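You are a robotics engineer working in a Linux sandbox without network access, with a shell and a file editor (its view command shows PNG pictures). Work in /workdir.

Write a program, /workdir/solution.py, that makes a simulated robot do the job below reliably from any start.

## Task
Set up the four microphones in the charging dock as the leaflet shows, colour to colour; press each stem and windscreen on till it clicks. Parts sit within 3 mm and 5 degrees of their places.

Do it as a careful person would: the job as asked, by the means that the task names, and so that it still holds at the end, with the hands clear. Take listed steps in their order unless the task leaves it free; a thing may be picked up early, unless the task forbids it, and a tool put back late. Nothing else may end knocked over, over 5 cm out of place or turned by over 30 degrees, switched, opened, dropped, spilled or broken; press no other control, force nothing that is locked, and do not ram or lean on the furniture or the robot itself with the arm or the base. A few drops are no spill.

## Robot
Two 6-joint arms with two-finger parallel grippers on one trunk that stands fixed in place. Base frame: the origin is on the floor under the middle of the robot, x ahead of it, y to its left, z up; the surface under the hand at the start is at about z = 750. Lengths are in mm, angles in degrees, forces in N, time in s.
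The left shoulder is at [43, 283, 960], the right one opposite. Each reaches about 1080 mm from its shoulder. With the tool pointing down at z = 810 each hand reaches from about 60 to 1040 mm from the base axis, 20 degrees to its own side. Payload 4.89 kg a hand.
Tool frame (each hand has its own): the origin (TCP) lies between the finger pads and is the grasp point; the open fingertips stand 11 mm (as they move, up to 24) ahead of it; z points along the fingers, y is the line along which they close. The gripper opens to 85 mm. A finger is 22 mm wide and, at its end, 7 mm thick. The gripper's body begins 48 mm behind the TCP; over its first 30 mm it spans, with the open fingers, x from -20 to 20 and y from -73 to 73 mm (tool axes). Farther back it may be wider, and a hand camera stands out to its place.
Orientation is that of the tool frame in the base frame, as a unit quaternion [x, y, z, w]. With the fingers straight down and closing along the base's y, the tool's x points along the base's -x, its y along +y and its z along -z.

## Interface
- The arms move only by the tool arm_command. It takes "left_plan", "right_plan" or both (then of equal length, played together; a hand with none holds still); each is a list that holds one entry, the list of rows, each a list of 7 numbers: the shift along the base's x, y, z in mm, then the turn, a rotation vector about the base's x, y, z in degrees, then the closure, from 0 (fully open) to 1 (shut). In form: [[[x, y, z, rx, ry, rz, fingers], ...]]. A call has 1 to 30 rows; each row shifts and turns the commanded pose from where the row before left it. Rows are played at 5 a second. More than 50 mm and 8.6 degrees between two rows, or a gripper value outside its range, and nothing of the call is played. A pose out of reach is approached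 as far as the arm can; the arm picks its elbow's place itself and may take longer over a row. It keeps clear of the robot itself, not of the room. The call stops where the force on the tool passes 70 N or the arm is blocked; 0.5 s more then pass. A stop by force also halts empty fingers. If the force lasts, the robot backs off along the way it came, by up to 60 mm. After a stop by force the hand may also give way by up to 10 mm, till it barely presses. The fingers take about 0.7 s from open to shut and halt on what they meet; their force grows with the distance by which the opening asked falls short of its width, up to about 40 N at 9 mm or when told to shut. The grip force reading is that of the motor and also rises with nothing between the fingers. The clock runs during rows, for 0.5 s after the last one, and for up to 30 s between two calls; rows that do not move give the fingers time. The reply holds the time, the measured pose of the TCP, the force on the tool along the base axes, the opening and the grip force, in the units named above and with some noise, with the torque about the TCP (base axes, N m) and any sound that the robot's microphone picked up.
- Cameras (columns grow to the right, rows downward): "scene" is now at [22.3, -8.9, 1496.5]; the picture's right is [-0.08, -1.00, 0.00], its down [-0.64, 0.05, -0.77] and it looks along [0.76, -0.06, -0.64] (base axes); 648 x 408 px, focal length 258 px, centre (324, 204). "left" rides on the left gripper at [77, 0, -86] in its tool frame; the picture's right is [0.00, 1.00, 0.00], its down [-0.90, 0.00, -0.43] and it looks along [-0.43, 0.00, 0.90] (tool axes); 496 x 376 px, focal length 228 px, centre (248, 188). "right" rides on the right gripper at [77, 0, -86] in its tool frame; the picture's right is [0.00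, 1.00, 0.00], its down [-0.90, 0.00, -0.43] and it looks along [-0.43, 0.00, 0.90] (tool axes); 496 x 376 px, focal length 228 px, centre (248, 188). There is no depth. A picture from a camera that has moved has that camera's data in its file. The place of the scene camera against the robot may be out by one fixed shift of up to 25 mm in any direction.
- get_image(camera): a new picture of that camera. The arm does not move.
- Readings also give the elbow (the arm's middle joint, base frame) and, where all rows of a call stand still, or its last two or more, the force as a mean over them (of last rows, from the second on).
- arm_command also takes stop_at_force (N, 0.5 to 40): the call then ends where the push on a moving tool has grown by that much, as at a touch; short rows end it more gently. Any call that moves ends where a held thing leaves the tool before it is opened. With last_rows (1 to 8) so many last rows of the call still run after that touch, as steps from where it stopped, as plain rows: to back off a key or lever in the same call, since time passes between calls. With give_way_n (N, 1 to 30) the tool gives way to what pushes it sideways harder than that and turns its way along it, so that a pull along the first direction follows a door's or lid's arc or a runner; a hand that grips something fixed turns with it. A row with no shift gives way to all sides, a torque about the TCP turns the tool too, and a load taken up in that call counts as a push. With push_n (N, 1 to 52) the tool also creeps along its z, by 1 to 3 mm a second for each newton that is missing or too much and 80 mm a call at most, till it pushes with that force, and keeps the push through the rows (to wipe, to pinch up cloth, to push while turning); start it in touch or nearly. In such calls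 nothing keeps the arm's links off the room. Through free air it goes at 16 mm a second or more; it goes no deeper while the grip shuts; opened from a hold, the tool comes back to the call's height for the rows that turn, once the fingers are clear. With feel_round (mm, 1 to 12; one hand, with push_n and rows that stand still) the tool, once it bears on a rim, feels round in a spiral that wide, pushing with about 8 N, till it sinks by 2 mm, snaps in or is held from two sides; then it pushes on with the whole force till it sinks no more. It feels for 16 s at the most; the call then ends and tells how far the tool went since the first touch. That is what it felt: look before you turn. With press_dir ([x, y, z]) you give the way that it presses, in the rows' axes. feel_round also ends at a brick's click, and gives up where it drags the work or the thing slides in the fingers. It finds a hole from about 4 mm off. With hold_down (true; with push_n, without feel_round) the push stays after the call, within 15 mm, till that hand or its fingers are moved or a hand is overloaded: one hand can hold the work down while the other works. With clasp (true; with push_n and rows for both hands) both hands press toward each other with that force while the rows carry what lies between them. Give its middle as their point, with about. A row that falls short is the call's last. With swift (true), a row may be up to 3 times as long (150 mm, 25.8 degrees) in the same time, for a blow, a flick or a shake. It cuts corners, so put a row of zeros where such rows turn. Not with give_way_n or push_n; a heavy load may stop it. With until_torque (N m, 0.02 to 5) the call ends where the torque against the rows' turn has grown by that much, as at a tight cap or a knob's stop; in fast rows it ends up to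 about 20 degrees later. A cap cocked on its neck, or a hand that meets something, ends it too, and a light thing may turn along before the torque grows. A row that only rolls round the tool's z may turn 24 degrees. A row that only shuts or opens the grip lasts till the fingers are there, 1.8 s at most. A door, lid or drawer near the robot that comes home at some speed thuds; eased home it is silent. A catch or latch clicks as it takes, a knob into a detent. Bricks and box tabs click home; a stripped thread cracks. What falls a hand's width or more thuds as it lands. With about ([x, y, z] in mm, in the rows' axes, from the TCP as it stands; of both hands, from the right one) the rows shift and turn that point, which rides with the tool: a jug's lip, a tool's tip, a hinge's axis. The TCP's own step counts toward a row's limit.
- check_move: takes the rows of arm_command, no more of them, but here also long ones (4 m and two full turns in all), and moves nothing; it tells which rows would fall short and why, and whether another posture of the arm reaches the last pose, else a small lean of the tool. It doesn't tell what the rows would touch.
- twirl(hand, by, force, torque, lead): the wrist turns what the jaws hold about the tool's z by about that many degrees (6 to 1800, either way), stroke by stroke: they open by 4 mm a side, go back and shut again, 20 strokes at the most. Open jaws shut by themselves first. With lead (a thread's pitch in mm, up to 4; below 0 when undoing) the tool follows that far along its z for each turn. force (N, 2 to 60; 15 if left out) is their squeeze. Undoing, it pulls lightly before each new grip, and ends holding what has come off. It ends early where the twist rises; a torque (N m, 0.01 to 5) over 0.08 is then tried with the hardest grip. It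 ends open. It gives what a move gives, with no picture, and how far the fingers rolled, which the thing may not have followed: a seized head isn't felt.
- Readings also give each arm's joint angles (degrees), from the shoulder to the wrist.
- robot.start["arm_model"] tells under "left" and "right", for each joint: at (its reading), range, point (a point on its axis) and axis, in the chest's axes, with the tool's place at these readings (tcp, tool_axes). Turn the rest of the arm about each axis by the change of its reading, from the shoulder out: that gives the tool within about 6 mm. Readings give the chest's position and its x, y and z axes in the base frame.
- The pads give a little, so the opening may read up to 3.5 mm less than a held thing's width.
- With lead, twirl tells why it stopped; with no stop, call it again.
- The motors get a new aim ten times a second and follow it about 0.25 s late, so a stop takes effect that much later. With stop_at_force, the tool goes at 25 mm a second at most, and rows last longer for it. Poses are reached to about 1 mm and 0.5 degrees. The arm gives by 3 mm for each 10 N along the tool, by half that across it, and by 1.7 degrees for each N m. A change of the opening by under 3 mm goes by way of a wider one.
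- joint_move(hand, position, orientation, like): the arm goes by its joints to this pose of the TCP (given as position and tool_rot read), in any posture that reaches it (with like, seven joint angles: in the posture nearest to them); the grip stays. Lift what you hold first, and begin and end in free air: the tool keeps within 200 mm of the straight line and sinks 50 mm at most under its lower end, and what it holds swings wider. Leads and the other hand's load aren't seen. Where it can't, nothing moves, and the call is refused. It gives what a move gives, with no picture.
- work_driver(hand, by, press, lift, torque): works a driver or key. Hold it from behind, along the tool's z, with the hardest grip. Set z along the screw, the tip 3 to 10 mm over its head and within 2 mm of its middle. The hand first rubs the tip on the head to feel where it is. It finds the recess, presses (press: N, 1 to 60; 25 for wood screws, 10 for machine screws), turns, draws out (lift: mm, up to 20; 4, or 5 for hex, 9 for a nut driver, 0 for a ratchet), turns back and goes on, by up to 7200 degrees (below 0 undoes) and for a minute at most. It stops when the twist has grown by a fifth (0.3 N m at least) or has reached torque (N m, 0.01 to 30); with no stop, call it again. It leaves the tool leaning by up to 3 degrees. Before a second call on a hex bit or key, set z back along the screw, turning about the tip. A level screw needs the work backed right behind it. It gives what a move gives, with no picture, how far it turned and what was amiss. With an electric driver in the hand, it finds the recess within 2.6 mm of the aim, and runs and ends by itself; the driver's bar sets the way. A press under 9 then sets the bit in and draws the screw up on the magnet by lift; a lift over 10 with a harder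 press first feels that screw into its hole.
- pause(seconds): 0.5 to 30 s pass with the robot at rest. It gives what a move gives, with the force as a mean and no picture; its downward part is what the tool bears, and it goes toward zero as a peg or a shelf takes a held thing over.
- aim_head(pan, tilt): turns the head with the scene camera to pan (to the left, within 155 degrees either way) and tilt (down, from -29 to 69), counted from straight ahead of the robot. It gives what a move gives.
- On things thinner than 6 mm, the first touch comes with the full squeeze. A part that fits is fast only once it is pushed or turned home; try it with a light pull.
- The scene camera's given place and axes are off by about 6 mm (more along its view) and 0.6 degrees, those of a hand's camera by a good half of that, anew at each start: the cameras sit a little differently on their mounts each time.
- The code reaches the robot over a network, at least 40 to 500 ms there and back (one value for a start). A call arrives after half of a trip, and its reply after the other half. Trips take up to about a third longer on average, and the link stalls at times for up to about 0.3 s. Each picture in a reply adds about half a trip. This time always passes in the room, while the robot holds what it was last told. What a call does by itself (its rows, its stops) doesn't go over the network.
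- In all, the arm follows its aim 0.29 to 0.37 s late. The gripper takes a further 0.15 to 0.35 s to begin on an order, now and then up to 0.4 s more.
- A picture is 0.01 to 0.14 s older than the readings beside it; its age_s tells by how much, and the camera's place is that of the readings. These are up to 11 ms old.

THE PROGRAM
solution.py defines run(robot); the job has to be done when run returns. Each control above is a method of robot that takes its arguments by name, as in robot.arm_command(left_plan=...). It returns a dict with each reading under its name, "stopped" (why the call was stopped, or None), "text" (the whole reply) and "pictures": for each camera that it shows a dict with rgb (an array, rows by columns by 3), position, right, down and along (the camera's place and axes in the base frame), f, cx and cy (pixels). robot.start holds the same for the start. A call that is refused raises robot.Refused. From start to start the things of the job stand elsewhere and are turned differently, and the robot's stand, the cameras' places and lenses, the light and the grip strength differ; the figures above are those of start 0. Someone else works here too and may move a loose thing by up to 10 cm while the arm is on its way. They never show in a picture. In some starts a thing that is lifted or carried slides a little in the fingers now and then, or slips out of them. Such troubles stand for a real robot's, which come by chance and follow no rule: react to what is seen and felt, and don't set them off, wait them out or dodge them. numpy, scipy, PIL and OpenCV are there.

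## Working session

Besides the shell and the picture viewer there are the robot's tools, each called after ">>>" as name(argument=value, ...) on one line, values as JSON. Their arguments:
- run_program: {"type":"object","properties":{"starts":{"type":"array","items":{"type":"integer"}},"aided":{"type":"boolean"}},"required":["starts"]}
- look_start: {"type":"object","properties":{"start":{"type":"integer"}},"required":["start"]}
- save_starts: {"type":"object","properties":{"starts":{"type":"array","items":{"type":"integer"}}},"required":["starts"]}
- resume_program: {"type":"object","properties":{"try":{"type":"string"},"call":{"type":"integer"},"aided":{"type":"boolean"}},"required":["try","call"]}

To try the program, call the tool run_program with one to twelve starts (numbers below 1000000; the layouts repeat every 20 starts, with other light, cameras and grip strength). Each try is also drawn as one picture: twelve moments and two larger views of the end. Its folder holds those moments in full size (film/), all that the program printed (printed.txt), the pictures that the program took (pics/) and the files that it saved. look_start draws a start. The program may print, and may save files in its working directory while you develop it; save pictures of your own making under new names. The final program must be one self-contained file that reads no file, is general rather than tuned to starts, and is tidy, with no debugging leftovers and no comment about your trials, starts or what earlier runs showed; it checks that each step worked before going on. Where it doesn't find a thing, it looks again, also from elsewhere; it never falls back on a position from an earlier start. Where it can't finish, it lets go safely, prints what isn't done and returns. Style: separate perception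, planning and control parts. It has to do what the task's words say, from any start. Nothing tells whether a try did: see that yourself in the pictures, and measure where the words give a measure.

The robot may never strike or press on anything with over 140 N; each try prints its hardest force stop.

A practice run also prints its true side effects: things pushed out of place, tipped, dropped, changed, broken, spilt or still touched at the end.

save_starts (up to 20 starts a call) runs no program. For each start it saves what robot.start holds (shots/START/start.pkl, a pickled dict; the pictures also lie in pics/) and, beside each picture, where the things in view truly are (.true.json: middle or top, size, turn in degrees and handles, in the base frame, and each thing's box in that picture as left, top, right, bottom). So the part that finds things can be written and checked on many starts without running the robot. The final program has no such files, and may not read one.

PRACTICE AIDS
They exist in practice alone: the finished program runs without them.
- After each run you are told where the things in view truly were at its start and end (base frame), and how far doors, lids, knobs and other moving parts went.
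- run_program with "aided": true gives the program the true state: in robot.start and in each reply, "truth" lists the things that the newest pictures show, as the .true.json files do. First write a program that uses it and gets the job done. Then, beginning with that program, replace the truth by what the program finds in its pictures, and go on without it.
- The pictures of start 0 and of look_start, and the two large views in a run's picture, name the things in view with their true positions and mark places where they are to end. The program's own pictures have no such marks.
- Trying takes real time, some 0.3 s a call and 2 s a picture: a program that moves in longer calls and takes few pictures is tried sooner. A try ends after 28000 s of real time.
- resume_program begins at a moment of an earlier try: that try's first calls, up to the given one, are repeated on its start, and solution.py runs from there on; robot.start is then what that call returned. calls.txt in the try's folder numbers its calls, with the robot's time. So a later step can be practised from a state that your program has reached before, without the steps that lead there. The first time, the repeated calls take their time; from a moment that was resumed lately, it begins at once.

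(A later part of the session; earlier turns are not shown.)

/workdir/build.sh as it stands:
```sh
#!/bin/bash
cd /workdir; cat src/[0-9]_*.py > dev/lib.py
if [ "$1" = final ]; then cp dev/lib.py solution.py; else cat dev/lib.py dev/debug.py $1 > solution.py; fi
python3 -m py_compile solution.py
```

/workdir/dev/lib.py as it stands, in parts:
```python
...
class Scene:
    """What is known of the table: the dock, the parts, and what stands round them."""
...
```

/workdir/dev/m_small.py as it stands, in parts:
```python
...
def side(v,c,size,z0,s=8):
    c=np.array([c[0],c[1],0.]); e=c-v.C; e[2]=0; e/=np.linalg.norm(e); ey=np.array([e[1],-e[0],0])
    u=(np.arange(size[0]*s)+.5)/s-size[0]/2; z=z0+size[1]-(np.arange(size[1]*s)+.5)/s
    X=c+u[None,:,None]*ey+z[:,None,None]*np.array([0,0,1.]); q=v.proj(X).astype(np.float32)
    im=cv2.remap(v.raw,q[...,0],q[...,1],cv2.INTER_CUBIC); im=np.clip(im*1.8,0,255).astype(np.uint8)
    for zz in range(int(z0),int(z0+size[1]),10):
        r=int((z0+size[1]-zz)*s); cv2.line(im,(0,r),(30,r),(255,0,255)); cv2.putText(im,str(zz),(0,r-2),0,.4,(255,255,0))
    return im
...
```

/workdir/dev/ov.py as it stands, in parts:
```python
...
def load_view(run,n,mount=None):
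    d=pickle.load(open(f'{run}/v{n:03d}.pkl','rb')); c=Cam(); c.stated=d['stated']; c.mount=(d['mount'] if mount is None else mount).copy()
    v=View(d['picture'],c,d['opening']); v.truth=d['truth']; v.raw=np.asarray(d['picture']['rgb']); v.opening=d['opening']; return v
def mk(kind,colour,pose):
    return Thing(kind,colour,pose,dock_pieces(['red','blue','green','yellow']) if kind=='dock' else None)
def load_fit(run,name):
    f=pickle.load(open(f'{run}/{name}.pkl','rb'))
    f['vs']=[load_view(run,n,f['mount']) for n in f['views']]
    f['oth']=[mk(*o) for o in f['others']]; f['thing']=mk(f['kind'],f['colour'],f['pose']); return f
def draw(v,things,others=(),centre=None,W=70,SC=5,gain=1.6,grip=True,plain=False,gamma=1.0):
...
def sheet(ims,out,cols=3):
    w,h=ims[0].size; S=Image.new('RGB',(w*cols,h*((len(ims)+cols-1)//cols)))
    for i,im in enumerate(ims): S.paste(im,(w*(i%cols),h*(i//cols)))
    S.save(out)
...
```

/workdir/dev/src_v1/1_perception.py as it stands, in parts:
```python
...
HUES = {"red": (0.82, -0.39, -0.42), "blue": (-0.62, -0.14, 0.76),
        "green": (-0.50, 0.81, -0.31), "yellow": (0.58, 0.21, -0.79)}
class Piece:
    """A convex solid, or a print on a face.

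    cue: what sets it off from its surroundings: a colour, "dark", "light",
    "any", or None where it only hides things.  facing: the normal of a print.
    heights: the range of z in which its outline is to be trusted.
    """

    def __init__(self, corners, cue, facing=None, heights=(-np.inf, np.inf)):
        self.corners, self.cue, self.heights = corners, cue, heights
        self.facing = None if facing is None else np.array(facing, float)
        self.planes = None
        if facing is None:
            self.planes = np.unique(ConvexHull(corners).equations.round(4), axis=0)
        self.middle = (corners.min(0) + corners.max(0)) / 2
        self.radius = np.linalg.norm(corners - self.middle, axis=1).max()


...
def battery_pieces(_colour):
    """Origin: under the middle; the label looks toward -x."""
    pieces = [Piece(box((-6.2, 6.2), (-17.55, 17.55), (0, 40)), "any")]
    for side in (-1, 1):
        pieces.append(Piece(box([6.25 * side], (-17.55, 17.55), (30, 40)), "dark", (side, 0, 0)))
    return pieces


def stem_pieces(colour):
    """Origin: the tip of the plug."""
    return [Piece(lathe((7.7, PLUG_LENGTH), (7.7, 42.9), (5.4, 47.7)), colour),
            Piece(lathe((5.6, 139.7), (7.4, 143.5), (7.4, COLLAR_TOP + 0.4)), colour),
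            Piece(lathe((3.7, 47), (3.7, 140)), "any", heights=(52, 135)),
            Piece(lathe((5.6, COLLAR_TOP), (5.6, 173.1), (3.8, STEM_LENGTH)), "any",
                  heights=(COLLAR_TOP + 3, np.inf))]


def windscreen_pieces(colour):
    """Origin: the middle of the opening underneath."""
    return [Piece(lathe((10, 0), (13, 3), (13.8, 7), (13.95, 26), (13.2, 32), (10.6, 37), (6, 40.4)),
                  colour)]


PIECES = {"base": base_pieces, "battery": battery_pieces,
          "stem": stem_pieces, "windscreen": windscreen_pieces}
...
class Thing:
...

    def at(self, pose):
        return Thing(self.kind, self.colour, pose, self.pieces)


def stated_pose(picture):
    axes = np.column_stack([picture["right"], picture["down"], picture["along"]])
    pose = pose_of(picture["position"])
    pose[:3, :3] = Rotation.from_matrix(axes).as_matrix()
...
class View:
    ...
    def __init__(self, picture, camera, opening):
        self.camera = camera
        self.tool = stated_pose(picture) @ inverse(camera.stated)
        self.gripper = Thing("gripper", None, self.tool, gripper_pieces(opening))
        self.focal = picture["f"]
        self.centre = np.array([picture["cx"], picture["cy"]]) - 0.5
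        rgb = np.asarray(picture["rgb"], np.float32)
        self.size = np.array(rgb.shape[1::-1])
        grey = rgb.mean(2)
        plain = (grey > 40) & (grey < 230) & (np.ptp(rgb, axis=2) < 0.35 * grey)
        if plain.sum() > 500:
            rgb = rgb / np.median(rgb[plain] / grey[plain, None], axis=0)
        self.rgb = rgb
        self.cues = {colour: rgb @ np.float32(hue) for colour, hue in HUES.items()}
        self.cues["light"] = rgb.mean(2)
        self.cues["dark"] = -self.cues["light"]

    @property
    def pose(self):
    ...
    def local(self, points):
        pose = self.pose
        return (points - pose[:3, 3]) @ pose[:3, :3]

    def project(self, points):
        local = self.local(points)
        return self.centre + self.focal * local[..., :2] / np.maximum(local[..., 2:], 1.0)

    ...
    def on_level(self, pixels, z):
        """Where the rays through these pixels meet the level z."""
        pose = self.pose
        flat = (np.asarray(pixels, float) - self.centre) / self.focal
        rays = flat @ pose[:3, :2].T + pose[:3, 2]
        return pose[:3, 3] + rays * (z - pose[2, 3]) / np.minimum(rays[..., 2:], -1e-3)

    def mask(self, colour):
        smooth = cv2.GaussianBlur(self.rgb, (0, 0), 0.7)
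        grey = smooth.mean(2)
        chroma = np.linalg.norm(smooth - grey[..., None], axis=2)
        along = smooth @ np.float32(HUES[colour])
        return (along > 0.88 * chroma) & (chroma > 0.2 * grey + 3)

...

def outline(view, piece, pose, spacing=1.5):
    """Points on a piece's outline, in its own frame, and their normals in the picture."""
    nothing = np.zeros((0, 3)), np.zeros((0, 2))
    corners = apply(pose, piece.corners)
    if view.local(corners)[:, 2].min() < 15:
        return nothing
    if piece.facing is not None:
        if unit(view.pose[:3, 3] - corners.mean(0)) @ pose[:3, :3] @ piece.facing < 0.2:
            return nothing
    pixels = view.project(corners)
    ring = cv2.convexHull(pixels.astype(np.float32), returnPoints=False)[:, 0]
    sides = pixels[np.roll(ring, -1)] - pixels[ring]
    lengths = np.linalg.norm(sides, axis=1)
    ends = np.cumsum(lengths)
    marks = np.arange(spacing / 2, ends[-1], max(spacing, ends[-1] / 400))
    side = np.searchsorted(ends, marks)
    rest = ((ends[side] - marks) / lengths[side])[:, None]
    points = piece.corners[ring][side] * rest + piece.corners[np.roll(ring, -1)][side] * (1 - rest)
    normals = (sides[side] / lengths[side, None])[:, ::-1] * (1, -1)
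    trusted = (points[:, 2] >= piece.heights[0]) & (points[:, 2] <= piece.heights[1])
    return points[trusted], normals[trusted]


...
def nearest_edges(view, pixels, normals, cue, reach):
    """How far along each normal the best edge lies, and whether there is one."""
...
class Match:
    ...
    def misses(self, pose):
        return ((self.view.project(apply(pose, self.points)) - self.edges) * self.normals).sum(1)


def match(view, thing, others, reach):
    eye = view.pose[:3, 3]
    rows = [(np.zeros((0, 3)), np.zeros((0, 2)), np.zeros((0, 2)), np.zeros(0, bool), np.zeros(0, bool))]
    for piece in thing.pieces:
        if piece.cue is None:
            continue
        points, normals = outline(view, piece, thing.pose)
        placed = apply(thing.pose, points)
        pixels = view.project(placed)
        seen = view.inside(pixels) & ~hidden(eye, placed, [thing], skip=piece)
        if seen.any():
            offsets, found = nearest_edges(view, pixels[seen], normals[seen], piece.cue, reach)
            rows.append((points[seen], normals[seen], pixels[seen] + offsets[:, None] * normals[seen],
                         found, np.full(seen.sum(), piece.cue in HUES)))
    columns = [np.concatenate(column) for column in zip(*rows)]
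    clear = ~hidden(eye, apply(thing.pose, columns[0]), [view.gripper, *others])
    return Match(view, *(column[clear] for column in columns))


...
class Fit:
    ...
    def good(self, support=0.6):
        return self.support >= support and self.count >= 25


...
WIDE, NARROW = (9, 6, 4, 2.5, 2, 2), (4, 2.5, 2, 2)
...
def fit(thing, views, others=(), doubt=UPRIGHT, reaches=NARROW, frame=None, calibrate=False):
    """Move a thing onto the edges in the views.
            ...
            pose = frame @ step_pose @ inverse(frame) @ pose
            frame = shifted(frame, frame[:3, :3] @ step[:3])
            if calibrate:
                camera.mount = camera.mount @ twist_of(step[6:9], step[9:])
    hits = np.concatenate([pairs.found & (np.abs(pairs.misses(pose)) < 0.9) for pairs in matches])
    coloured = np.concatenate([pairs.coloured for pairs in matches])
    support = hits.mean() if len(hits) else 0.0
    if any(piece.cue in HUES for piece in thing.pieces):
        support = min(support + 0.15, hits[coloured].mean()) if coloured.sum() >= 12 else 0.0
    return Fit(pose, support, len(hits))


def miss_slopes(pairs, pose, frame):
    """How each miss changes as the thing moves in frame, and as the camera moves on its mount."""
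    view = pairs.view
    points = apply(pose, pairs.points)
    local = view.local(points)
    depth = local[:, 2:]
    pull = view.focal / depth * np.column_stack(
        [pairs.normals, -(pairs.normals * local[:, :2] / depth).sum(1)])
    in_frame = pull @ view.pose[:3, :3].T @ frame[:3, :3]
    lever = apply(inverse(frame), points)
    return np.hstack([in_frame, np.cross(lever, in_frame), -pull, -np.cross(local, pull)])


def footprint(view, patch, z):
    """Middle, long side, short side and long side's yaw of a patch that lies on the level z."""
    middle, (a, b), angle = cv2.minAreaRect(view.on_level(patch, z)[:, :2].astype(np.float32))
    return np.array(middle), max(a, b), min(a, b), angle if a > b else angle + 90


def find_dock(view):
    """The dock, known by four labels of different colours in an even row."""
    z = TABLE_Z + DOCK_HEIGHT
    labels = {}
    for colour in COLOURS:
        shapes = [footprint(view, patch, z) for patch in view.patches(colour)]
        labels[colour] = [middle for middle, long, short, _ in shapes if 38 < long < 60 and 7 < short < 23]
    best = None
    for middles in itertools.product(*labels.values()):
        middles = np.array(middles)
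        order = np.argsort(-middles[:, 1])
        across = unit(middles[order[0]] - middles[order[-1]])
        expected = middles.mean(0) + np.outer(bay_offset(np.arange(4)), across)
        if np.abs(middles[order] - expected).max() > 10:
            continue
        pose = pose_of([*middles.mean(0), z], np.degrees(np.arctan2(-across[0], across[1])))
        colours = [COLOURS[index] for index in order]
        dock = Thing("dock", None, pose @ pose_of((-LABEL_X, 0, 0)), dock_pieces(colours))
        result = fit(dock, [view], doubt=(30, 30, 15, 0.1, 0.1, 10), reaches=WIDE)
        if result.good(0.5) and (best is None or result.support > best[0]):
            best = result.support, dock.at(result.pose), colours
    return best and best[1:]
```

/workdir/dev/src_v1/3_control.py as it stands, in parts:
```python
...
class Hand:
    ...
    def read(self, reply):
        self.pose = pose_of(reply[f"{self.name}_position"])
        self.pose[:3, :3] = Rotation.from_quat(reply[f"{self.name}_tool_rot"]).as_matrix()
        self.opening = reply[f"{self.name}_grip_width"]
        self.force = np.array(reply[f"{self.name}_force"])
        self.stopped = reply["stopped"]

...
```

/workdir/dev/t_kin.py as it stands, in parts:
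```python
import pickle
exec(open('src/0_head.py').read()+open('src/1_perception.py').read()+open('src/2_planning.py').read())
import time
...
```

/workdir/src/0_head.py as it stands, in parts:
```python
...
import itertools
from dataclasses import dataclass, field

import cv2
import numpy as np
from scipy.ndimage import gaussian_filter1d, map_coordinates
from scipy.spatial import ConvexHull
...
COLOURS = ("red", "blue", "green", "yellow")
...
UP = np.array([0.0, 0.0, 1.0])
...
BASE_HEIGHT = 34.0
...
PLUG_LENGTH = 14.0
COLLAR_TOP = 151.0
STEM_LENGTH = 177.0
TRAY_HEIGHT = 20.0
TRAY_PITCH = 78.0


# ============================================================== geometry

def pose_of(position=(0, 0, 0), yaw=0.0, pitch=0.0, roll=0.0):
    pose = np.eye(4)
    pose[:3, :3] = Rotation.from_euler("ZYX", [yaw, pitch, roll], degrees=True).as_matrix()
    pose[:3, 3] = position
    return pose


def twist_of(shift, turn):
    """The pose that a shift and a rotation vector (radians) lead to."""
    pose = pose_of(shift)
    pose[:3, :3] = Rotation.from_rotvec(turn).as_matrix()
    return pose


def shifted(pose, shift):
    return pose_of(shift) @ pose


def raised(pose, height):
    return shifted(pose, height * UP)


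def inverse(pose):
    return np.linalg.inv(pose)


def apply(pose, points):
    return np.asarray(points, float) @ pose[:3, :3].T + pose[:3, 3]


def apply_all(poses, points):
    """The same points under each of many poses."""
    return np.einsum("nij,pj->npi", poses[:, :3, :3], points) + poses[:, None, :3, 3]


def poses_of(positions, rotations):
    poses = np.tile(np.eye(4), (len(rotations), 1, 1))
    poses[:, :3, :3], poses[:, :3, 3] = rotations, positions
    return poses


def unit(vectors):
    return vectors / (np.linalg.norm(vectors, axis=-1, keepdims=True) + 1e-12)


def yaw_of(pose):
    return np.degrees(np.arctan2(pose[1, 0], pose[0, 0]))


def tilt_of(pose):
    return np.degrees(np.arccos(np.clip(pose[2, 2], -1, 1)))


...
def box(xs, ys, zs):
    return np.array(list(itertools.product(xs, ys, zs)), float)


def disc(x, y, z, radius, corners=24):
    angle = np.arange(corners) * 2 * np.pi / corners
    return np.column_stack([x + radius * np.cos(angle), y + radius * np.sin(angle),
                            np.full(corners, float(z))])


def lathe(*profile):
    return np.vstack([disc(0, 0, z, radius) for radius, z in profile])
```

View /tmp/a.png

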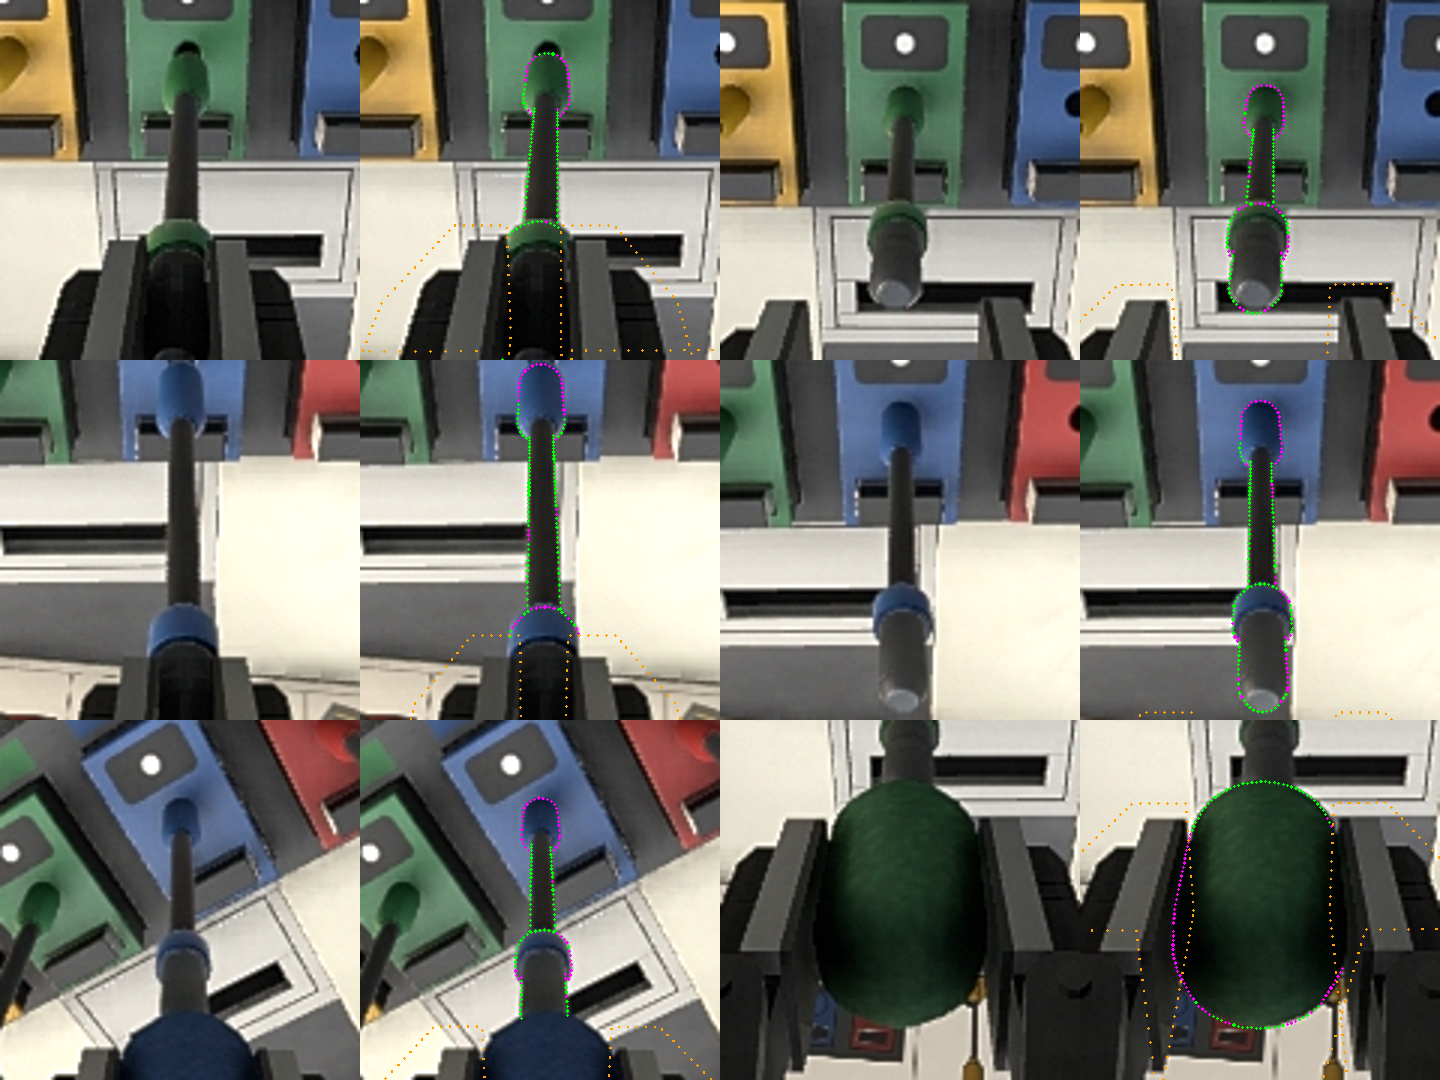

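```bash
cd /workdir; git init -q 2>/dev/null; mv src/2_planning.py src/3_planning.py; mv src/3_control.py /tmp/old_control.py; mv src/4_job.py /tmp/old_job.py; rm -rf .git
python3 - <<'EOF'
import re
p='src/1_perception.py'; s=open(p).read()
s=s.replace('''    heights: the range of z in which its outline is to be trusted.
    """

    def __init__(self, corners, cue, facing=None, heights=(-np.inf, np.inf)):
        self.corners, self.cue, self.heights = corners, cue, heights
''','''    heights: the range of z in which its outline is to be trusted.  A curved
    piece is shaded at its outline, so that any edge there may be its own.
    """

    def __init__(self, corners, cue, facing=None, heights=(-np.inf, np.inf), curved=False):
        self.corners, self.cue, self.heights, self.curved = corners, cue, heights, curved
''')
s=s.replace('''    return [Piece(lathe((7.7, PLUG_LENGTH), (7.7, 42.9), (5.4, 47.7)), colour),
            Piece(lathe((5.6, 139.7), (7.4, 143.5), (7.4, COLLAR_TOP + 0.4)), colour),
            Piece(lathe((3.7, 47), (3.7, 140)), "any", heights=(52, 135)),
            Piece(lathe((5.6, COLLAR_TOP), (5.6, 173.1), (3.8, STEM_LENGTH)), "any",
                  heights=(COLLAR_TOP + 3, np.inf))]''','''    return [Piece(lathe((7.7, PLUG_LENGTH), (7.7, 42.9), (5.4, 47.7)), colour, curved=True),
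            Piece(lathe((5.6, 139.7), (7.4, 143.5), (7.4, COLLAR_TOP + 0.4)), colour, curved=True),
            Piece(lathe((3.7, 47), (3.7, 140)), "any", heights=(52, 135), curved=True),
            Piece(lathe((5.6, COLLAR_TOP), (5.6, 173.1), (3.8, STEM_LENGTH)), "any",
                  heights=(COLLAR_TOP + 3, np.inf), curved=True)]''')
s=s.replace('''                  colour)]


PIECES''','''                  colour, curved=True)]


PIECES''')
s=s.replace('''    def at(self, pose):
        return Thing(self.kind, self.colour, pose, self.pieces)
''','''    def at(self, pose):
        return Thing(self.kind, self.colour, pose, self.pieces)

    @property
    def middle(self):
        return apply(self.pose, (0, 0, HEIGHTS[self.kind] / 2))
''')
s=s.replace('''        self.cues["dark"] = -self.cues["light"]
''','''        self.cues["dark"] = -self.cues["light"]
        self.masks, self.fields = {}, {}
''')
s=s[:s.index('    def mask(self, colour):')]+'''    def sample(self, image, pixels):
        """An image's values at these pixels; beyond its border, those of the border."""
        spots = np.rint(pixels).astype(int).clip(0, self.size - 1)
        return image[spots[..., 1], spots[..., 0]]

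    def mask(self, colour, faint=False):
        """Where the picture has this colour."""
        if (colour, faint) not in self.masks:
            smooth = cv2.GaussianBlur(self.rgb, (0, 0), 0.7)
            grey = smooth.mean(2)
            chroma = np.linalg.norm(smooth - grey[..., None], axis=2)
            purity, strength = (0.75, 0.5) if faint else (0.88, 1.0)
            self.masks[colour, faint] = ((smooth @ np.float32(HUES[colour]) > purity * chroma)
                                         & (chroma > strength * (0.2 * grey + 3)))
        return self.masks[colour, faint]

    def cover(self, things, cue=None, margin=0):
        """Where the things' pieces lie in the picture: all of them, or those with one cue."""
        covered = np.zeros(self.size[::-1], np.uint8)
        for thing in things:
            for piece in thing.pieces:
                corners = apply(thing.pose, piece.corners)
                if cue in (None, piece.cue) and self.local(corners)[:, 2].min() > 15:
                    ring = cv2.convexHull(np.rint(self.project(corners)).astype(np.int32))
                    cv2.fillConvexPoly(covered, ring, 1)
        return cv2.dilate(covered, np.ones((2 * margin + 1,) * 2, np.uint8)) > 0

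    @cached_property
    def open_to_view(self):
        """Where the picture shows the room: off its border and off the gripper."""
        free = np.zeros(self.size[::-1], bool)
        free[2:-2, 2:-2] = True
        return free & ~self.cover([self.gripper])

    def field(self, cue, blur):
        """The edges' normals as complex numbers of up to unit length; for "any", their squares."""
        if (cue, blur) not in self.fields:
            layers = self.rgb if cue == "any" else self.cues[cue][..., None]
            down, right = np.gradient(gaussian_filter(layers, (blur, blur, 0)), axis=(0, 1))
            slopes = right + 1j * down
            power = (np.abs(slopes) ** 2).mean(2) + (4 / blur) ** 2
            normals = (slopes ** 2).mean(2) / power if cue == "any" else -slopes[..., 0] / np.sqrt(power)
            self.fields[cue, blur] = normals * self.open_to_view
        return self.fields[cue, blur]


def patches(mask, least=12):
    """The pixels of each connected patch of a mask."""
    count, labels, stats, _ = cv2.connectedComponentsWithStats(mask.astype(np.uint8), connectivity=4)
    return [np.argwhere(labels == index)[:, ::-1].astype(float)
            for index in range(1, count) if stats[index, cv2.CC_STAT_AREA] >= least]


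'''+s[s.index('def outline(view'):]
s=s.replace('''            offsets, found = nearest_edges(view, pixels[seen], normals[seen], piece.cue, reach)
            rows.append((points[seen], normals[seen], pixels[seen] + offsets[:, None] * normals[seen],
                         found, np.full(seen.sum(), piece.cue in HUES)))''','''            points, normals, pixels = points[seen], normals[seen], pixels[seen]
            cue = "any" if piece.curved and reach < 3 else piece.cue
            offsets, found = nearest_edges(view, pixels, normals, cue, reach)
            edges = pixels + offsets[:, None] * normals
            if piece.curved and piece.cue in HUES:
                found &= view.sample(view.mask(piece.cue, faint=True), edges - 2.5 * normals)
            rows.append((points, normals, edges, found, np.full(len(points), piece.cue in HUES)))''')
i=s.index('def footprint(view')
dock=s[i:].replace('view.patches(colour)','patches(view.mask(colour))')
s=s[:i].rstrip()+'\n'
open(p,'w').write(s)
open('src/2_search.py','w').write('\n\n'+dock)
p='src/0_head.py'; s=open(p).read()
s=s.replace('from dataclasses import dataclass, field\n','from dataclasses import dataclass\nfrom functools import cached_property\n').replace('import gaussian_filter1d,','import gaussian_filter, gaussian_filter1d,')
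s=s.replace('TRAY_PITCH = 78.0\n','TRAY_PITCH = 78.0\nHEIGHTS = {"base": BASE_HEIGHT, "battery": 40.0, "stem": STEM_LENGTH, "windscreen": 40.0}\nROUND = ("stem", "windscreen")\n')
open(p,'w').write(s)
EOF
./build.sh
cat > dev/t_fits.py <<'EOF'
"""re-run saved fits; support per category"""
import sys; sys.path.insert(0,'dev')
from ov import *
from collections import defaultdict
R=defaultdict(list)
for run in sys.argv[1:]:
    for f in sorted(glob.glob(run+'/f*_stem_*.pkl')+glob.glob(run+'/f*_windscreen_*.pkl')):
        name=os.path.basename(f)[:-4]; d=load_fit(run,name); t=mk(d['kind'],d['colour'],d['start'])
        r=fit(t,d['vs'],d['oth'],**d['kw']); cat=d['kind']+str(d['kw']['doubt'][:3])
        T=[x for x in d['vs'][-1].truth if d['kind'] in x['name']]; c=t.at(r.pose).middle
        e=min((c-x['centre'] for x in T),key=np.linalg.norm) if T else np.full(3,np.nan)
        e0=min((t.at(d['pose']).middle-x['centre'] for x in T),key=np.linalg.norm) if T else np.full(3,np.nan)
        gone=fit(t.at(shifted(t.pose,(0,33,0))),d['vs'],d['oth'],**d['kw'])
        R[cat].append((r.support,r.count,*e,*e0,gone.support))
for k,v in R.items():
    v=np.array(v); v=v[np.abs(v[:,2:5]).max(1)<6]
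    print(k,len(v),'sup',np.percentile(v[:,0],[0,10,50]).round(2),'n',v[:,1].min(),'rms',np.sqrt((v[:,2:5]**2).mean(0)).round(2),'old',np.sqrt((v[:,5:8]**2).mean(0)).round(2),'gone',v[:,8].max().round(2))
EOF
python3 dev/t_fits.py runs/006_start{2,4,6,7} runs/005_start0
```

```text
stem(3, 3, 0.3) 19 sup [0.43 0.5  0.78] n 124.0 rms [0.84 0.56 0.75] old [0.74 0.52 0.75] gone 0.12
stem(0.3, 1, 0.3) 15 sup [0.65 0.71 0.79] n 112.0 rms [0.93 0.42 1.31] old [0.94 0.4  1.31] gone 0.09
stem(3, 3, 3) 19 sup [0.56 0.66 0.81] n 125.0 rms [0.85 0.51 0.89] old [0.98 0.53 0.81] gone 0.08
windscreen(3, 3, 0.3) 18 sup [0.85 0.85 0.93] n 96.0 rms [0.51 0.99 1.21] old [0.55 0.97 1.11] gone 0.13
stem(2, 2, 0.2) 17 sup [0.59 0.65 0.76] n 98.0 rms [0.8  0.53 1.23] old [0.82 0.56 1.21] gone 0.16
windscreen(0.3, 1, 0.3) 14 sup [0.41 0.67 0.86] n 78.0 rms [1.13 0.63 0.59] old [1.1  0.56 0.5 ] gone 0.03
windscreen(3, 3, 3) 17 sup [0.89 0.91 0.98] n 90.0 rms [1.07 0.5  1.61] old [0.92 0.53 0.8 ] gone 0.07
stem(1.5, 1, 1.5) 4 sup [0.79 0.79 0.85] n 118.0 rms [1.02 0.44 0.92] old [1.05 0.4  0.81] gone 0.19
windscreen(1.5, 1, 1.5) 4 sup [0.7  0.75 0.87] n 89.0 rms [0.8  0.55 0.49] old [0.73 0.45 0.94] gone 0.0
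```

```bash
cd /workdir; cat > /tmp/c.py <<'EOF'
import sys; sys.path.insert(0,'dev')
from ov import *
L=[]
for run in ['runs/006_start2','runs/006_start4','runs/006_start6','runs/006_start7']:
    for f in sorted(glob.glob(run+'/f*_stem_*.pkl')):
        d=load_fit(run,os.path.basename(f)[:-4])
        if d['kw']['doubt'][:3]!=(3,3,0.3): continue
        t=mk(d['kind'],d['colour'],d['start']); r=fit(t,d['vs'],d['oth'],**d['kw']); L.append((r.support,f,d,t.at(r.pose)))
L.sort(key=lambda x:x[0]); ims=[]
for s,f,d,t in L[:4]:
    print(f,round(s,2)); ims+=[draw(d['vs'][-1],[t],d['oth'],W=60,SC=3,plain=True),draw(d['vs'][-1],[t],d['oth'],W=60,SC=3)]
sheet(ims,'/tmp/a.png',4)
EOF
python3 /tmp/c.py
```

```text
runs/006_start4/f217_stem_red.pkl 0.19
runs/006_start7/f198_stem_green.pkl 0.48
runs/006_start6/f199_stem_green.pkl 0.51
runs/006_start2/f201_stem_green.pkl 0.54
```

View /tmp/a.png

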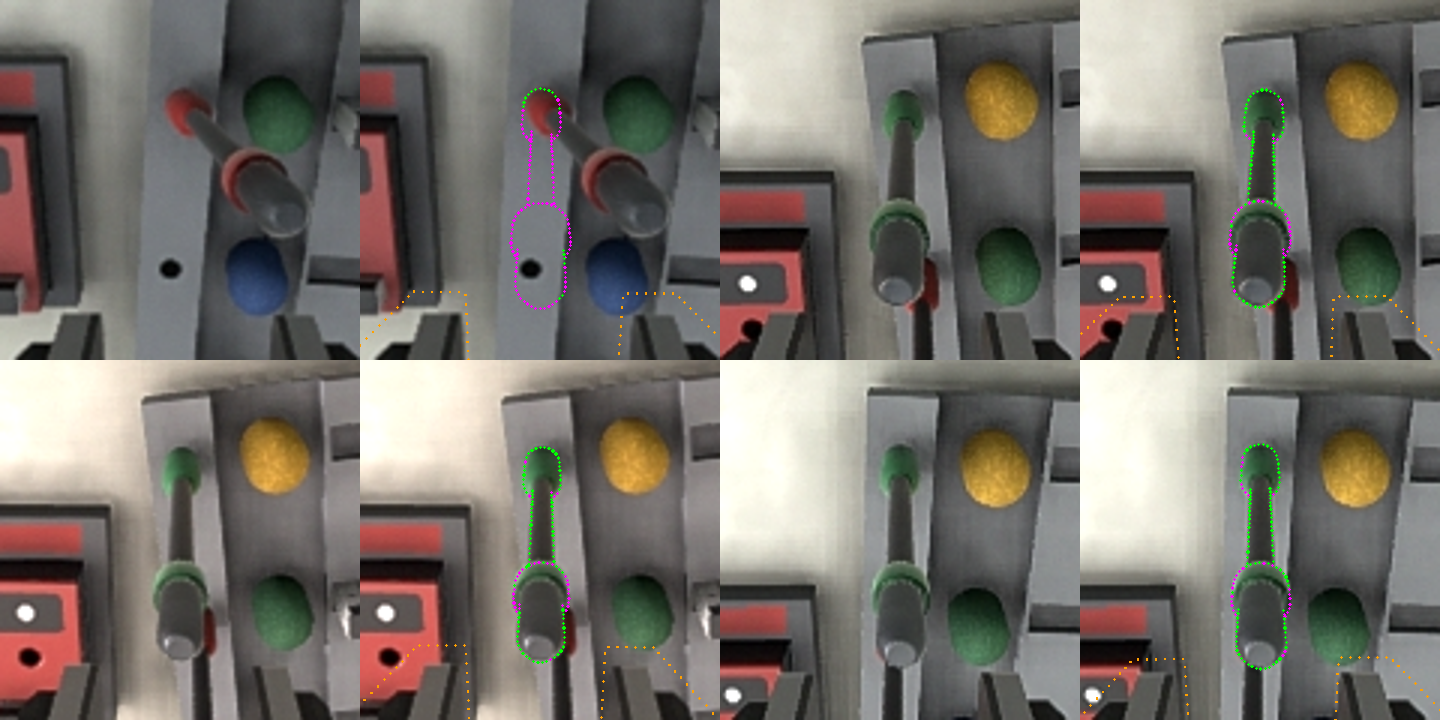

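```bash
cd /workdir; python3 - <<'EOF'
p='src/1_perception.py'; s=open(p).read()
s=s.replace("support = min(support + 0.15, hits[coloured].mean()) if","support = min(support, hits[coloured].mean() + 0.25) if")
open(p,'w').write(s)
EOF
./build.sh; cat > /tmp/c.py <<'EOF'
import sys; sys.path.insert(0,'dev')
from ov import *
from collections import defaultdict
for kind in ('stem','windscreen'):
  R=defaultdict(list)
  for run in ['runs/006_start2','runs/006_start4','runs/006_start6','runs/006_start7']:
    for f in sorted(glob.glob(run+f'/f*_{kind}_*.pkl')):
        d=load_fit(run,os.path.basename(f)[:-4])
        t=mk(d['kind'],d['colour'],d['start']); r=fit(t,d['vs'],d['oth'],**d['kw'])
        if r.support<0.45: continue
        v=d['vs'][-1]; m=match(v,t.at(r.pose),d['oth'],2); ms=m.misses(r.pose)*v.local(apply(r.pose,m.points))[:,2]/v.focal
        for p,e,fo in zip(m.points,ms,m.found):
            R[int(p[2]//4*4) if kind=='windscreen' or p[2]>136 or p[2]<50 else 90].append((e,fo))
  for k in sorted(R):
    a=np.array(R[k]); print(kind,k,len(a),'found',a[:,1].mean().round(2),'model too big by',np.median(a[a[:,1]>0,0]).round(2))
EOF
python3 /tmp/c.py
```

```text
stem 12 809 found 1.0 model too big by 0.14
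stem 16 100 found 1.0 model too big by 0.2
stem 20 88 found 1.0 model too big by 0.17
stem 24 91 found 1.0 model too big by 0.12
stem 28 96 found 1.0 model too big by 0.1
stem 32 92 found 0.99 model too big by 0.04
stem 36 96 found 0.98 model too big by 0.03
stem 40 609 found 0.86 model too big by -0.02
stem 44 4 found 0.5 model too big by 1.08
stem 90 3029 found 1.0 model too big by -0.02
stem 136 279 found 1.0 model too big by -0.33
stem 140 822 found 0.99 model too big by 0.0
stem 144 158 found 0.87 model too big by 0.24
stem 148 463 found 0.43 model too big by 0.02
stem 152 92 found 1.0 model too big by -0.85
stem 156 189 found 1.0 model too big by -0.17
stem 160 189 found 1.0 model too big by 0.01
stem 164 187 found 1.0 model too big by -0.01
stem 168 180 found 0.98 model too big by -0.03
stem 172 390 found 1.0 model too big by -0.05
stem 176 430 found 0.99 model too big by 0.01
windscreen 0 1051 found 0.99 model too big by -0.13
windscreen 4 376 found 1.0 model too big by -0.22
windscreen 8 115 found 0.95 model too big by 0.01
windscreen 12 126 found 0.96 model too big by 0.06
windscreen 16 117 found 0.95 model too big by 0.07
windscreen 20 117 found 0.96 model too big by 0.08
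windscreen 24 308 found 0.96 model too big by 0.05
windscreen 28 143 found 0.92 model too big by -0.03
windscreen 32 721 found 0.96 model too big by -0.01
windscreen 36 967 found 0.99 model too big by -0.08
```

```bash
cd /workdir; python3 - <<'EOF'
p='src/1_perception.py'; s=open(p).read()
s=s.replace('''(7.4, COLLAR_TOP + 0.4)), colour, curved=True),''','''(7.4, COLLAR_TOP + 0.4)), colour,
                  heights=(0, 147), curved=True),''').replace("heights=(COLLAR_TOP + 3, np.inf)","heights=(156, np.inf)")
s=s.replace('''def miss_slopes(''','''def refit(thing, views, others, tight, loose, frame=None):
    """Fit a thing that is likely to be within the tight doubt, but may only be within the loose one."""
    first = fit(thing, views, others, tight, NARROW, frame)
    if first.support > 0.9:
        return first
    second = fit(thing, views, others, loose, WIDE, frame)
    return second if second.support > first.support + 0.1 else first


def miss_slopes(''')
open(p,'w').write(s)
EOF
cat >> src/2_search.py <<'EOF'


def turns(yaws, pitches, rolls):
    return Rotation.from_euler("ZYX", box(yaws, pitches, rolls), degrees=True).as_matrix()


# The attitudes in which a coloured part is tried, and the points of it that may be amid a patch.
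ATTITUDES = {"base": turns(np.arange(0, 360, 12), np.arange(-90, 91, 22.5), np.arange(0, 360, 30)),
             "stem": turns(np.arange(0, 360, 4), np.arange(0, 181, 3), [0]),
             "windscreen": turns(np.arange(0, 360, 20), np.arange(0, 181, 15), [0])}
ANCHORS = {"base": [(0, 0, 34), (0, 25, 33), (0, -25, 33)],
           "stem": [(0, 0, 30), (0, 0, 146)], "windscreen": [(0, 0, 20)]}
# Straight edges of a battery, each along the y of its frame: under the band, and down a side.
BATTERY_EDGES = (pose_of((-6.2, 0, 30)), pose_of((6.2, 17.55, 20), roll=90))


def colour_spots(views, colour, known, table):
    """Points at which two or more views show a patch of this colour that no known thing explains."""
    masks = [view.mask(colour) & ~view.cover(known, colour, 2) for view in views]
    depths = [(distance_transform_edt(mask).clip(0, 4) - distance_transform_edt(~mask).clip(0, 3))
              * view.open_to_view for view, mask in zip(views, masks)]
    spots = []
    for index, (view, mask) in enumerate(zip(views, masks)):
        for patch in patches(mask, 8):
            ray = view.on_level(patch.mean(0), table + np.arange(2.0, 250.0)[:, None])
            votes = np.array([other.sample(depth, other.project(ray)) for other, depth in zip(views, depths)])
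            votes[index] = 0
            best = gaussian_filter1d(np.maximum(votes, -1).sum(0), 2).argmax()
            if votes[:, best].max() > 0 and all(np.linalg.norm(spot - ray[best]) > 8 for spot in spots):
                spots.append(ray[best])
    return np.reshape(spots, (-1, 3))


def colour_guesses(kind, spots):
    """Poses that put a coloured piece of a part on one of the spots."""
    attitudes = ATTITUDES[kind]
    return np.concatenate([poses_of(spot - attitudes @ anchor, attitudes)
                           for spot in spots for anchor in ANCHORS[kind]])


def battery_guesses(view, levels):
    """Poses that put a level edge of a battery on a line in the picture, and its foot on a level."""
    grey = np.clip(255 * (view.cues["light"].clip(0) / 255) ** 0.7, 0, 255).astype(np.uint8)
    lines = cv2.createLineSegmentDetector(scale=1.0).detect(grey)[0]
    lines = np.zeros((0, 2, 2)) if lines is None else lines.reshape(-1, 2, 2)
    lines = lines[view.sample(view.open_to_view, lines.mean(1))]
    corners = battery_pieces(None)[0].corners
    guesses = []
    for edge, pitch, level in itertools.product(BATTERY_EDGES, range(0, 360, 18), levels):
        attitude = pose_of(pitch=pitch) @ inverse(edge)
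        ends = view.on_level(lines, level - apply(attitude, corners)[:, 2].min())
        along = ends[:, 1] - ends[:, 0]
        fitting = np.abs(np.linalg.norm(along, axis=1) - 34) < 8
        for half_turn in (0, 180):
            yaws = np.degrees(np.arctan2(-along[fitting, 0], along[fitting, 1])) + half_turn
            guesses.append(poses_of(ends[fitting].mean(1), turns(yaws, [0], [0])) @ attitude)
    return np.concatenate(guesses)


COMPASS = disc(0, 0, 0, 1, 12)[:, :2]


def rough_merits(views, thing, poses, blur):
    """For many poses at once: how much of the outline runs along edges, whatever may hide it."""
    merits = np.zeros(len(poses))
    for piece in thing.pieces:
        if piece.cue is None or piece.radius < 9:
            continue
        corners = apply_all(poses, piece.corners[::3 if len(piece.corners) > 8 else 1])
        for view in views:
            pixels = view.project(corners)
            ring = np.take_along_axis(pixels, (pixels @ COMPASS.T).argmax(1)[..., None], axis=1)
            sides = np.roll(ring, -1, axis=1) - ring
            normals = sides[..., 1] - 1j * sides[..., 0]
            if piece.cue == "any":
                normals = normals ** 2 / (np.abs(normals) + 1e-9)
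            found = np.mean([view.sample(view.field(piece.cue, blur), ring + share * sides)
                             for share in (0.15, 0.5, 0.85)], axis=0)
            merit = (found * normals.conj()).real.sum(1)
            if piece.facing is not None:
                merit *= (unit(view.pose[:3, 3] - corners[:, 0]) * (poses[:, :3, :3] @ piece.facing)).sum(1) > 0.1
            merits += merit
    return merits


def best_few(thing, poses, merits, count, apart=7.0):
    """The poses of most merit, no two of them alike."""
    marks = [(0, 0, 0), (0, 0, HEIGHTS[thing.kind])] + [(40, 0, 0)] * (thing.kind == "base")
    order = np.argsort(-merits)[:3000]
    placed = apply_all(poses[order], np.array(marks, float))
    chosen = []
    while len(order) and len(chosen) < count:
        chosen.append(order[0])
        unlike = np.linalg.norm(placed - placed[0], axis=2).max(1) > apart
        order, placed = order[unlike], placed[unlike]
    return poses[chosen]


def climb(views, thing, poses, count):
    """Pick the likeliest of the guessed poses and nudge them uphill."""
    blurs = (1.5, 1.5, 1.0) if thing.kind == "battery" else (3.0, 2.0, 1.5)
    merits = np.concatenate([rough_merits(views, thing, poses[first:first + 4000], blurs[0])
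                             for first in range(0, len(poses), 4000)])
    poses = best_few(thing, poses, merits, 5 * count)
    middle = pose_of((0, 0, HEIGHTS[thing.kind] / 2))
    random = np.random.default_rng(0)
    for blur, size in zip(blurs, (2.5, 1.6, 1.0)):
        steps = size * random.normal(size=(60, 6)) * np.linspace(0, 1.3, 60)[:, None]
        nudges = poses_of(steps[:, :3], Rotation.from_rotvec(steps[:, 3:] / max(30, middle[2, 3])).as_matrix())
        trials = poses[:, None] @ middle @ nudges @ inverse(middle)
        merits = rough_merits(views, thing, trials.reshape(-1, 4, 4), blur).reshape(len(poses), -1)
        poses = trials[np.arange(len(poses)), merits.argmax(1)]
    return best_few(thing, poses, merits.max(1), count)


def lowest_point(thing):
    feet = [piece.corners for piece in thing.pieces if piece.facing is None] + [np.zeros((1, 3))]
    return apply(thing.pose, np.vstack(feet))[:, 2].min()


def at_rest(thing, levels, up):
    """The pose nearest to a thing's in which this axis of it points up and its foot is on a level."""
    turn = Rotation.align_vectors([UP], [thing.pose[:3, :3] @ up])[0].as_rotvec()
    about = pose_of(thing.middle)
    pose = about @ twist_of((0, 0, 0), turn) @ inverse(about) @ thing.pose
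    gaps = np.array(levels) - lowest_point(thing.at(pose))
    gap = gaps[np.abs(gaps).argmin()]
    return raised(pose, gap) if abs(gap) < 7 else None


def settle(thing, views, others, levels):
    """Fit a guess freely; prefer a pose at rest, and most of all an upright one, if it does as well."""
    free = fit(thing, views, others, (10, 10, 10, 20, 20, 20), (5, 4, 2.5, 2, 2), pose_of(thing.middle))
    best, most = free, free.support
    up = free.pose[2, :3]
    if thing.kind in ROUND:
        nearest = unit(up * (1, 1, 0) if abs(up[2]) < 0.7 else up * (0, 0, 1))
    else:
        nearest = unit(up * (np.abs(up) == np.abs(up).max()))
    upright = nearest[2] > 0.5
    options = [(nearest, 0.12 if upright else 0.06)] + [(UP, 0.12)] * (thing.kind == "windscreen" and not upright)
    for axis, bonus in options if free.support > 0.3 else ():
        pose = at_rest(thing.at(free.pose), levels, axis)
        if pose is not None:
            result = fit(thing.at(pose), views, others, (5, 5, 0.3, 0.1, 0.1, 10))
            if result.support + bonus > most:
                best, most = result, result.support + bonus
    return best, (most - 0.45) * best.count


def overlap(a, b):
    """Whether the middle of one part lies inside another."""
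    inside = apply(inverse(b.pose), a.middle)
    return any(piece.planes is not None and (piece.planes @ [*inside, 1]).max() < 5 for piece in b.pieces)


def search(kind, colour, views, known, table, allowed):
    """The parts of one kind and colour that the views show besides the known things, the surest first."""
    thing = Thing(kind, colour, np.eye(4))
    levels = table + np.array([0.0, TRAY_HEIGHT + (2 if kind == "stem" else 0)])
    if kind == "battery":
        guesses = np.concatenate([battery_guesses(view, [*levels, table + 44]) for view in views])
        middles = apply_all(guesses, np.array([[0, 0, 20.0]]))[:, 0]
        guesses = guesses[allowed(middles)]
    else:
        spots = colour_spots(views, colour, known, table)
        spots = spots[allowed(spots)]
        guesses = colour_guesses(kind, spots) if len(spots) else []
    if len(guesses) == 0:
        return []
    poses = climb(views, thing, guesses, 24 if kind == "battery" else 5)
    results = sorted((settle(thing.at(pose), views, known, levels) for pose in poses), key=lambda pair: -pair[1])
    found = []
    for result, merit in results:
        part = thing.at(result.pose)
        if result.good(0.6) and allowed(part.middle) and not any(overlap(part, other) for other in known + found):
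            part.merit = (result.support, result.count)
            found.append(Thing(kind, colour, result.pose)); found[-1].merit = part.merit
    return found
EOF
sed -i 's/^from scipy.ndimage import gaussian_filter,/from scipy.ndimage import distance_transform_edt, gaussian_filter,/' src/0_head.py; ./build.sh
cat > dev/t_search.py <<'EOF'
import sys,time; sys.path.insert(0,'dev')
from ov import *
def truth_err(t,views):
    T=[x for v in views for x in v.truth or [] if t.kind in x['name']]
    if not T: return 'no truth'
    x=min(T,key=lambda x:np.linalg.norm(t.middle-x['centre'])); return f"err {(t.middle-x['centre']).round(1)} tt {x['tilt']}"
if __name__=='__main__':
  for run in sys.argv[1:]:
    N=[int(f[-7:-4]) for f in sorted(glob.glob(run+'/v*.pkl'))]
    docks=sorted(glob.glob(run+'/f*_dock_*.pkl')); a=load_fit(run,os.path.basename(docks[0])[:-4]); b=load_fit(run,os.path.basename(docks[1])[:-4])
    sc=Scene(); sc.dock=b['thing']; print(run)
    right=[a['vs'][0],a['vs'][2],load_view(run,N[6])]; left=[b['vs'][0]]+[load_view(run,n) for n in N[12:14]]
    for views in (right,left):
        for kind in ('base','stem','windscreen','battery'):
            for colour in COLOURS if kind!='battery' else [None]:
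                if kind!='battery' and sc.part(kind,colour): continue
                t0=time.time(); F=search(kind,colour,views,[sc.dock]+sc.parts,sc.table,sc.on_table)
                for t in F[:1 if colour else 9]:
                    print('  ',t,np.round(t.merit,2),t.pose[:3,3].round(1),'yaw',yaw_of(t.pose).round(),'tilt',tilt_of(t.pose).round(1),truth_err(t,views),'t',round(time.time()-t0,1))
                sc.parts+=F[:1 if colour else 4]
EOF
python3 dev/t_search.py runs/006_start2
```

```text
runs/006_start2
   red base [  0.98 633.  ] [ 818.3 -324.6  770.7] yaw 90.0 tilt 0.0 err [-0.7 -0.6  0.7] tt 0 t 3.4
   yellow base [  0.99 666.  ] [ 740.6 -324.7  770.5] yaw 90.0 tilt 0.0 err [-0.4 -0.7  0.5] tt 0 t 5.2
   red stem [  0.92 209.  ] [742.7 103.2 773.2] yaw -143.0 tilt 0.0 err [-0.3 -0.8  1.7] tt 0 t 5.9
   blue windscreen [  0.7 164. ] [1019.6 -202.8  817.9] yaw -34.0 tilt 132.1 err [ 103.9 -341.3   14.5] tt 0 t 0.2
   green windscreen [  0.76 172.  ] [ 990.4 -240.2  792.2] yaw -46.0 tilt 51.7 err [ 105.  -375.2   14.5] tt 0 t 0.2
   yellow windscreen [  0.75 118.  ] [ 995.2 -274.7  788.1] yaw 25.0 tilt 34.6 err [ 105.6 -411.6   14.5] tt 0 t 0.3
   battery [  0.68 283.  ] [ 872.7 -320.7  808.1] yaw -48.0 tilt 90.6 err [  32.7 -452.5   17.9] tt 0 t 1.5
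   battery [  0.63 329.  ] [ 742.8 -313.7  835.2] yaw 88.0 tilt 148.3 err [-118.8 -435.3   28.2] tt 0 t 1.5
   battery [  0.61 318.  ] [ 881.  -331.7  825. ] yaw -15.0 tilt 92.1 err [  21.5 -443.7   34.3] tt 0 t 1.5
   yellow stem [  0.85 381.  ] [821.  100.1 773.5] yaw 94.0 tilt 0.0 err [0.  0.1 2. ] tt 0 t 7.0
   red windscreen [  0.87 107.  ] [901.2 136.9 771.5] yaw 30.0 tilt 0.0 err [ 0.2 -0.1  1.5] tt 0 t 0.4
   battery [  0.81 261.  ] [903.6 183.7 771.5] yaw -3.0 tilt 0.0 err [0.6 0.7 1.5] tt 0 t 1.6
   battery [  0.69 262.  ] [669.  194.3 771.3] yaw 175.0 tilt 0.0 err [-1.  -0.7  1.3] tt 0 t 1.6
   battery [  0.72 206.  ] [747.2 190.1 771.6] yaw -2.0 tilt 0.0 err [-0.8 -0.9  1.6] tt 0 t 1.6
   battery [  0.65 312.  ] [850.1 186.4 752.4] yaw 176.0 tilt 43.6 err [-23.7  54.3 -23.1] tt 0 t 1.6
```

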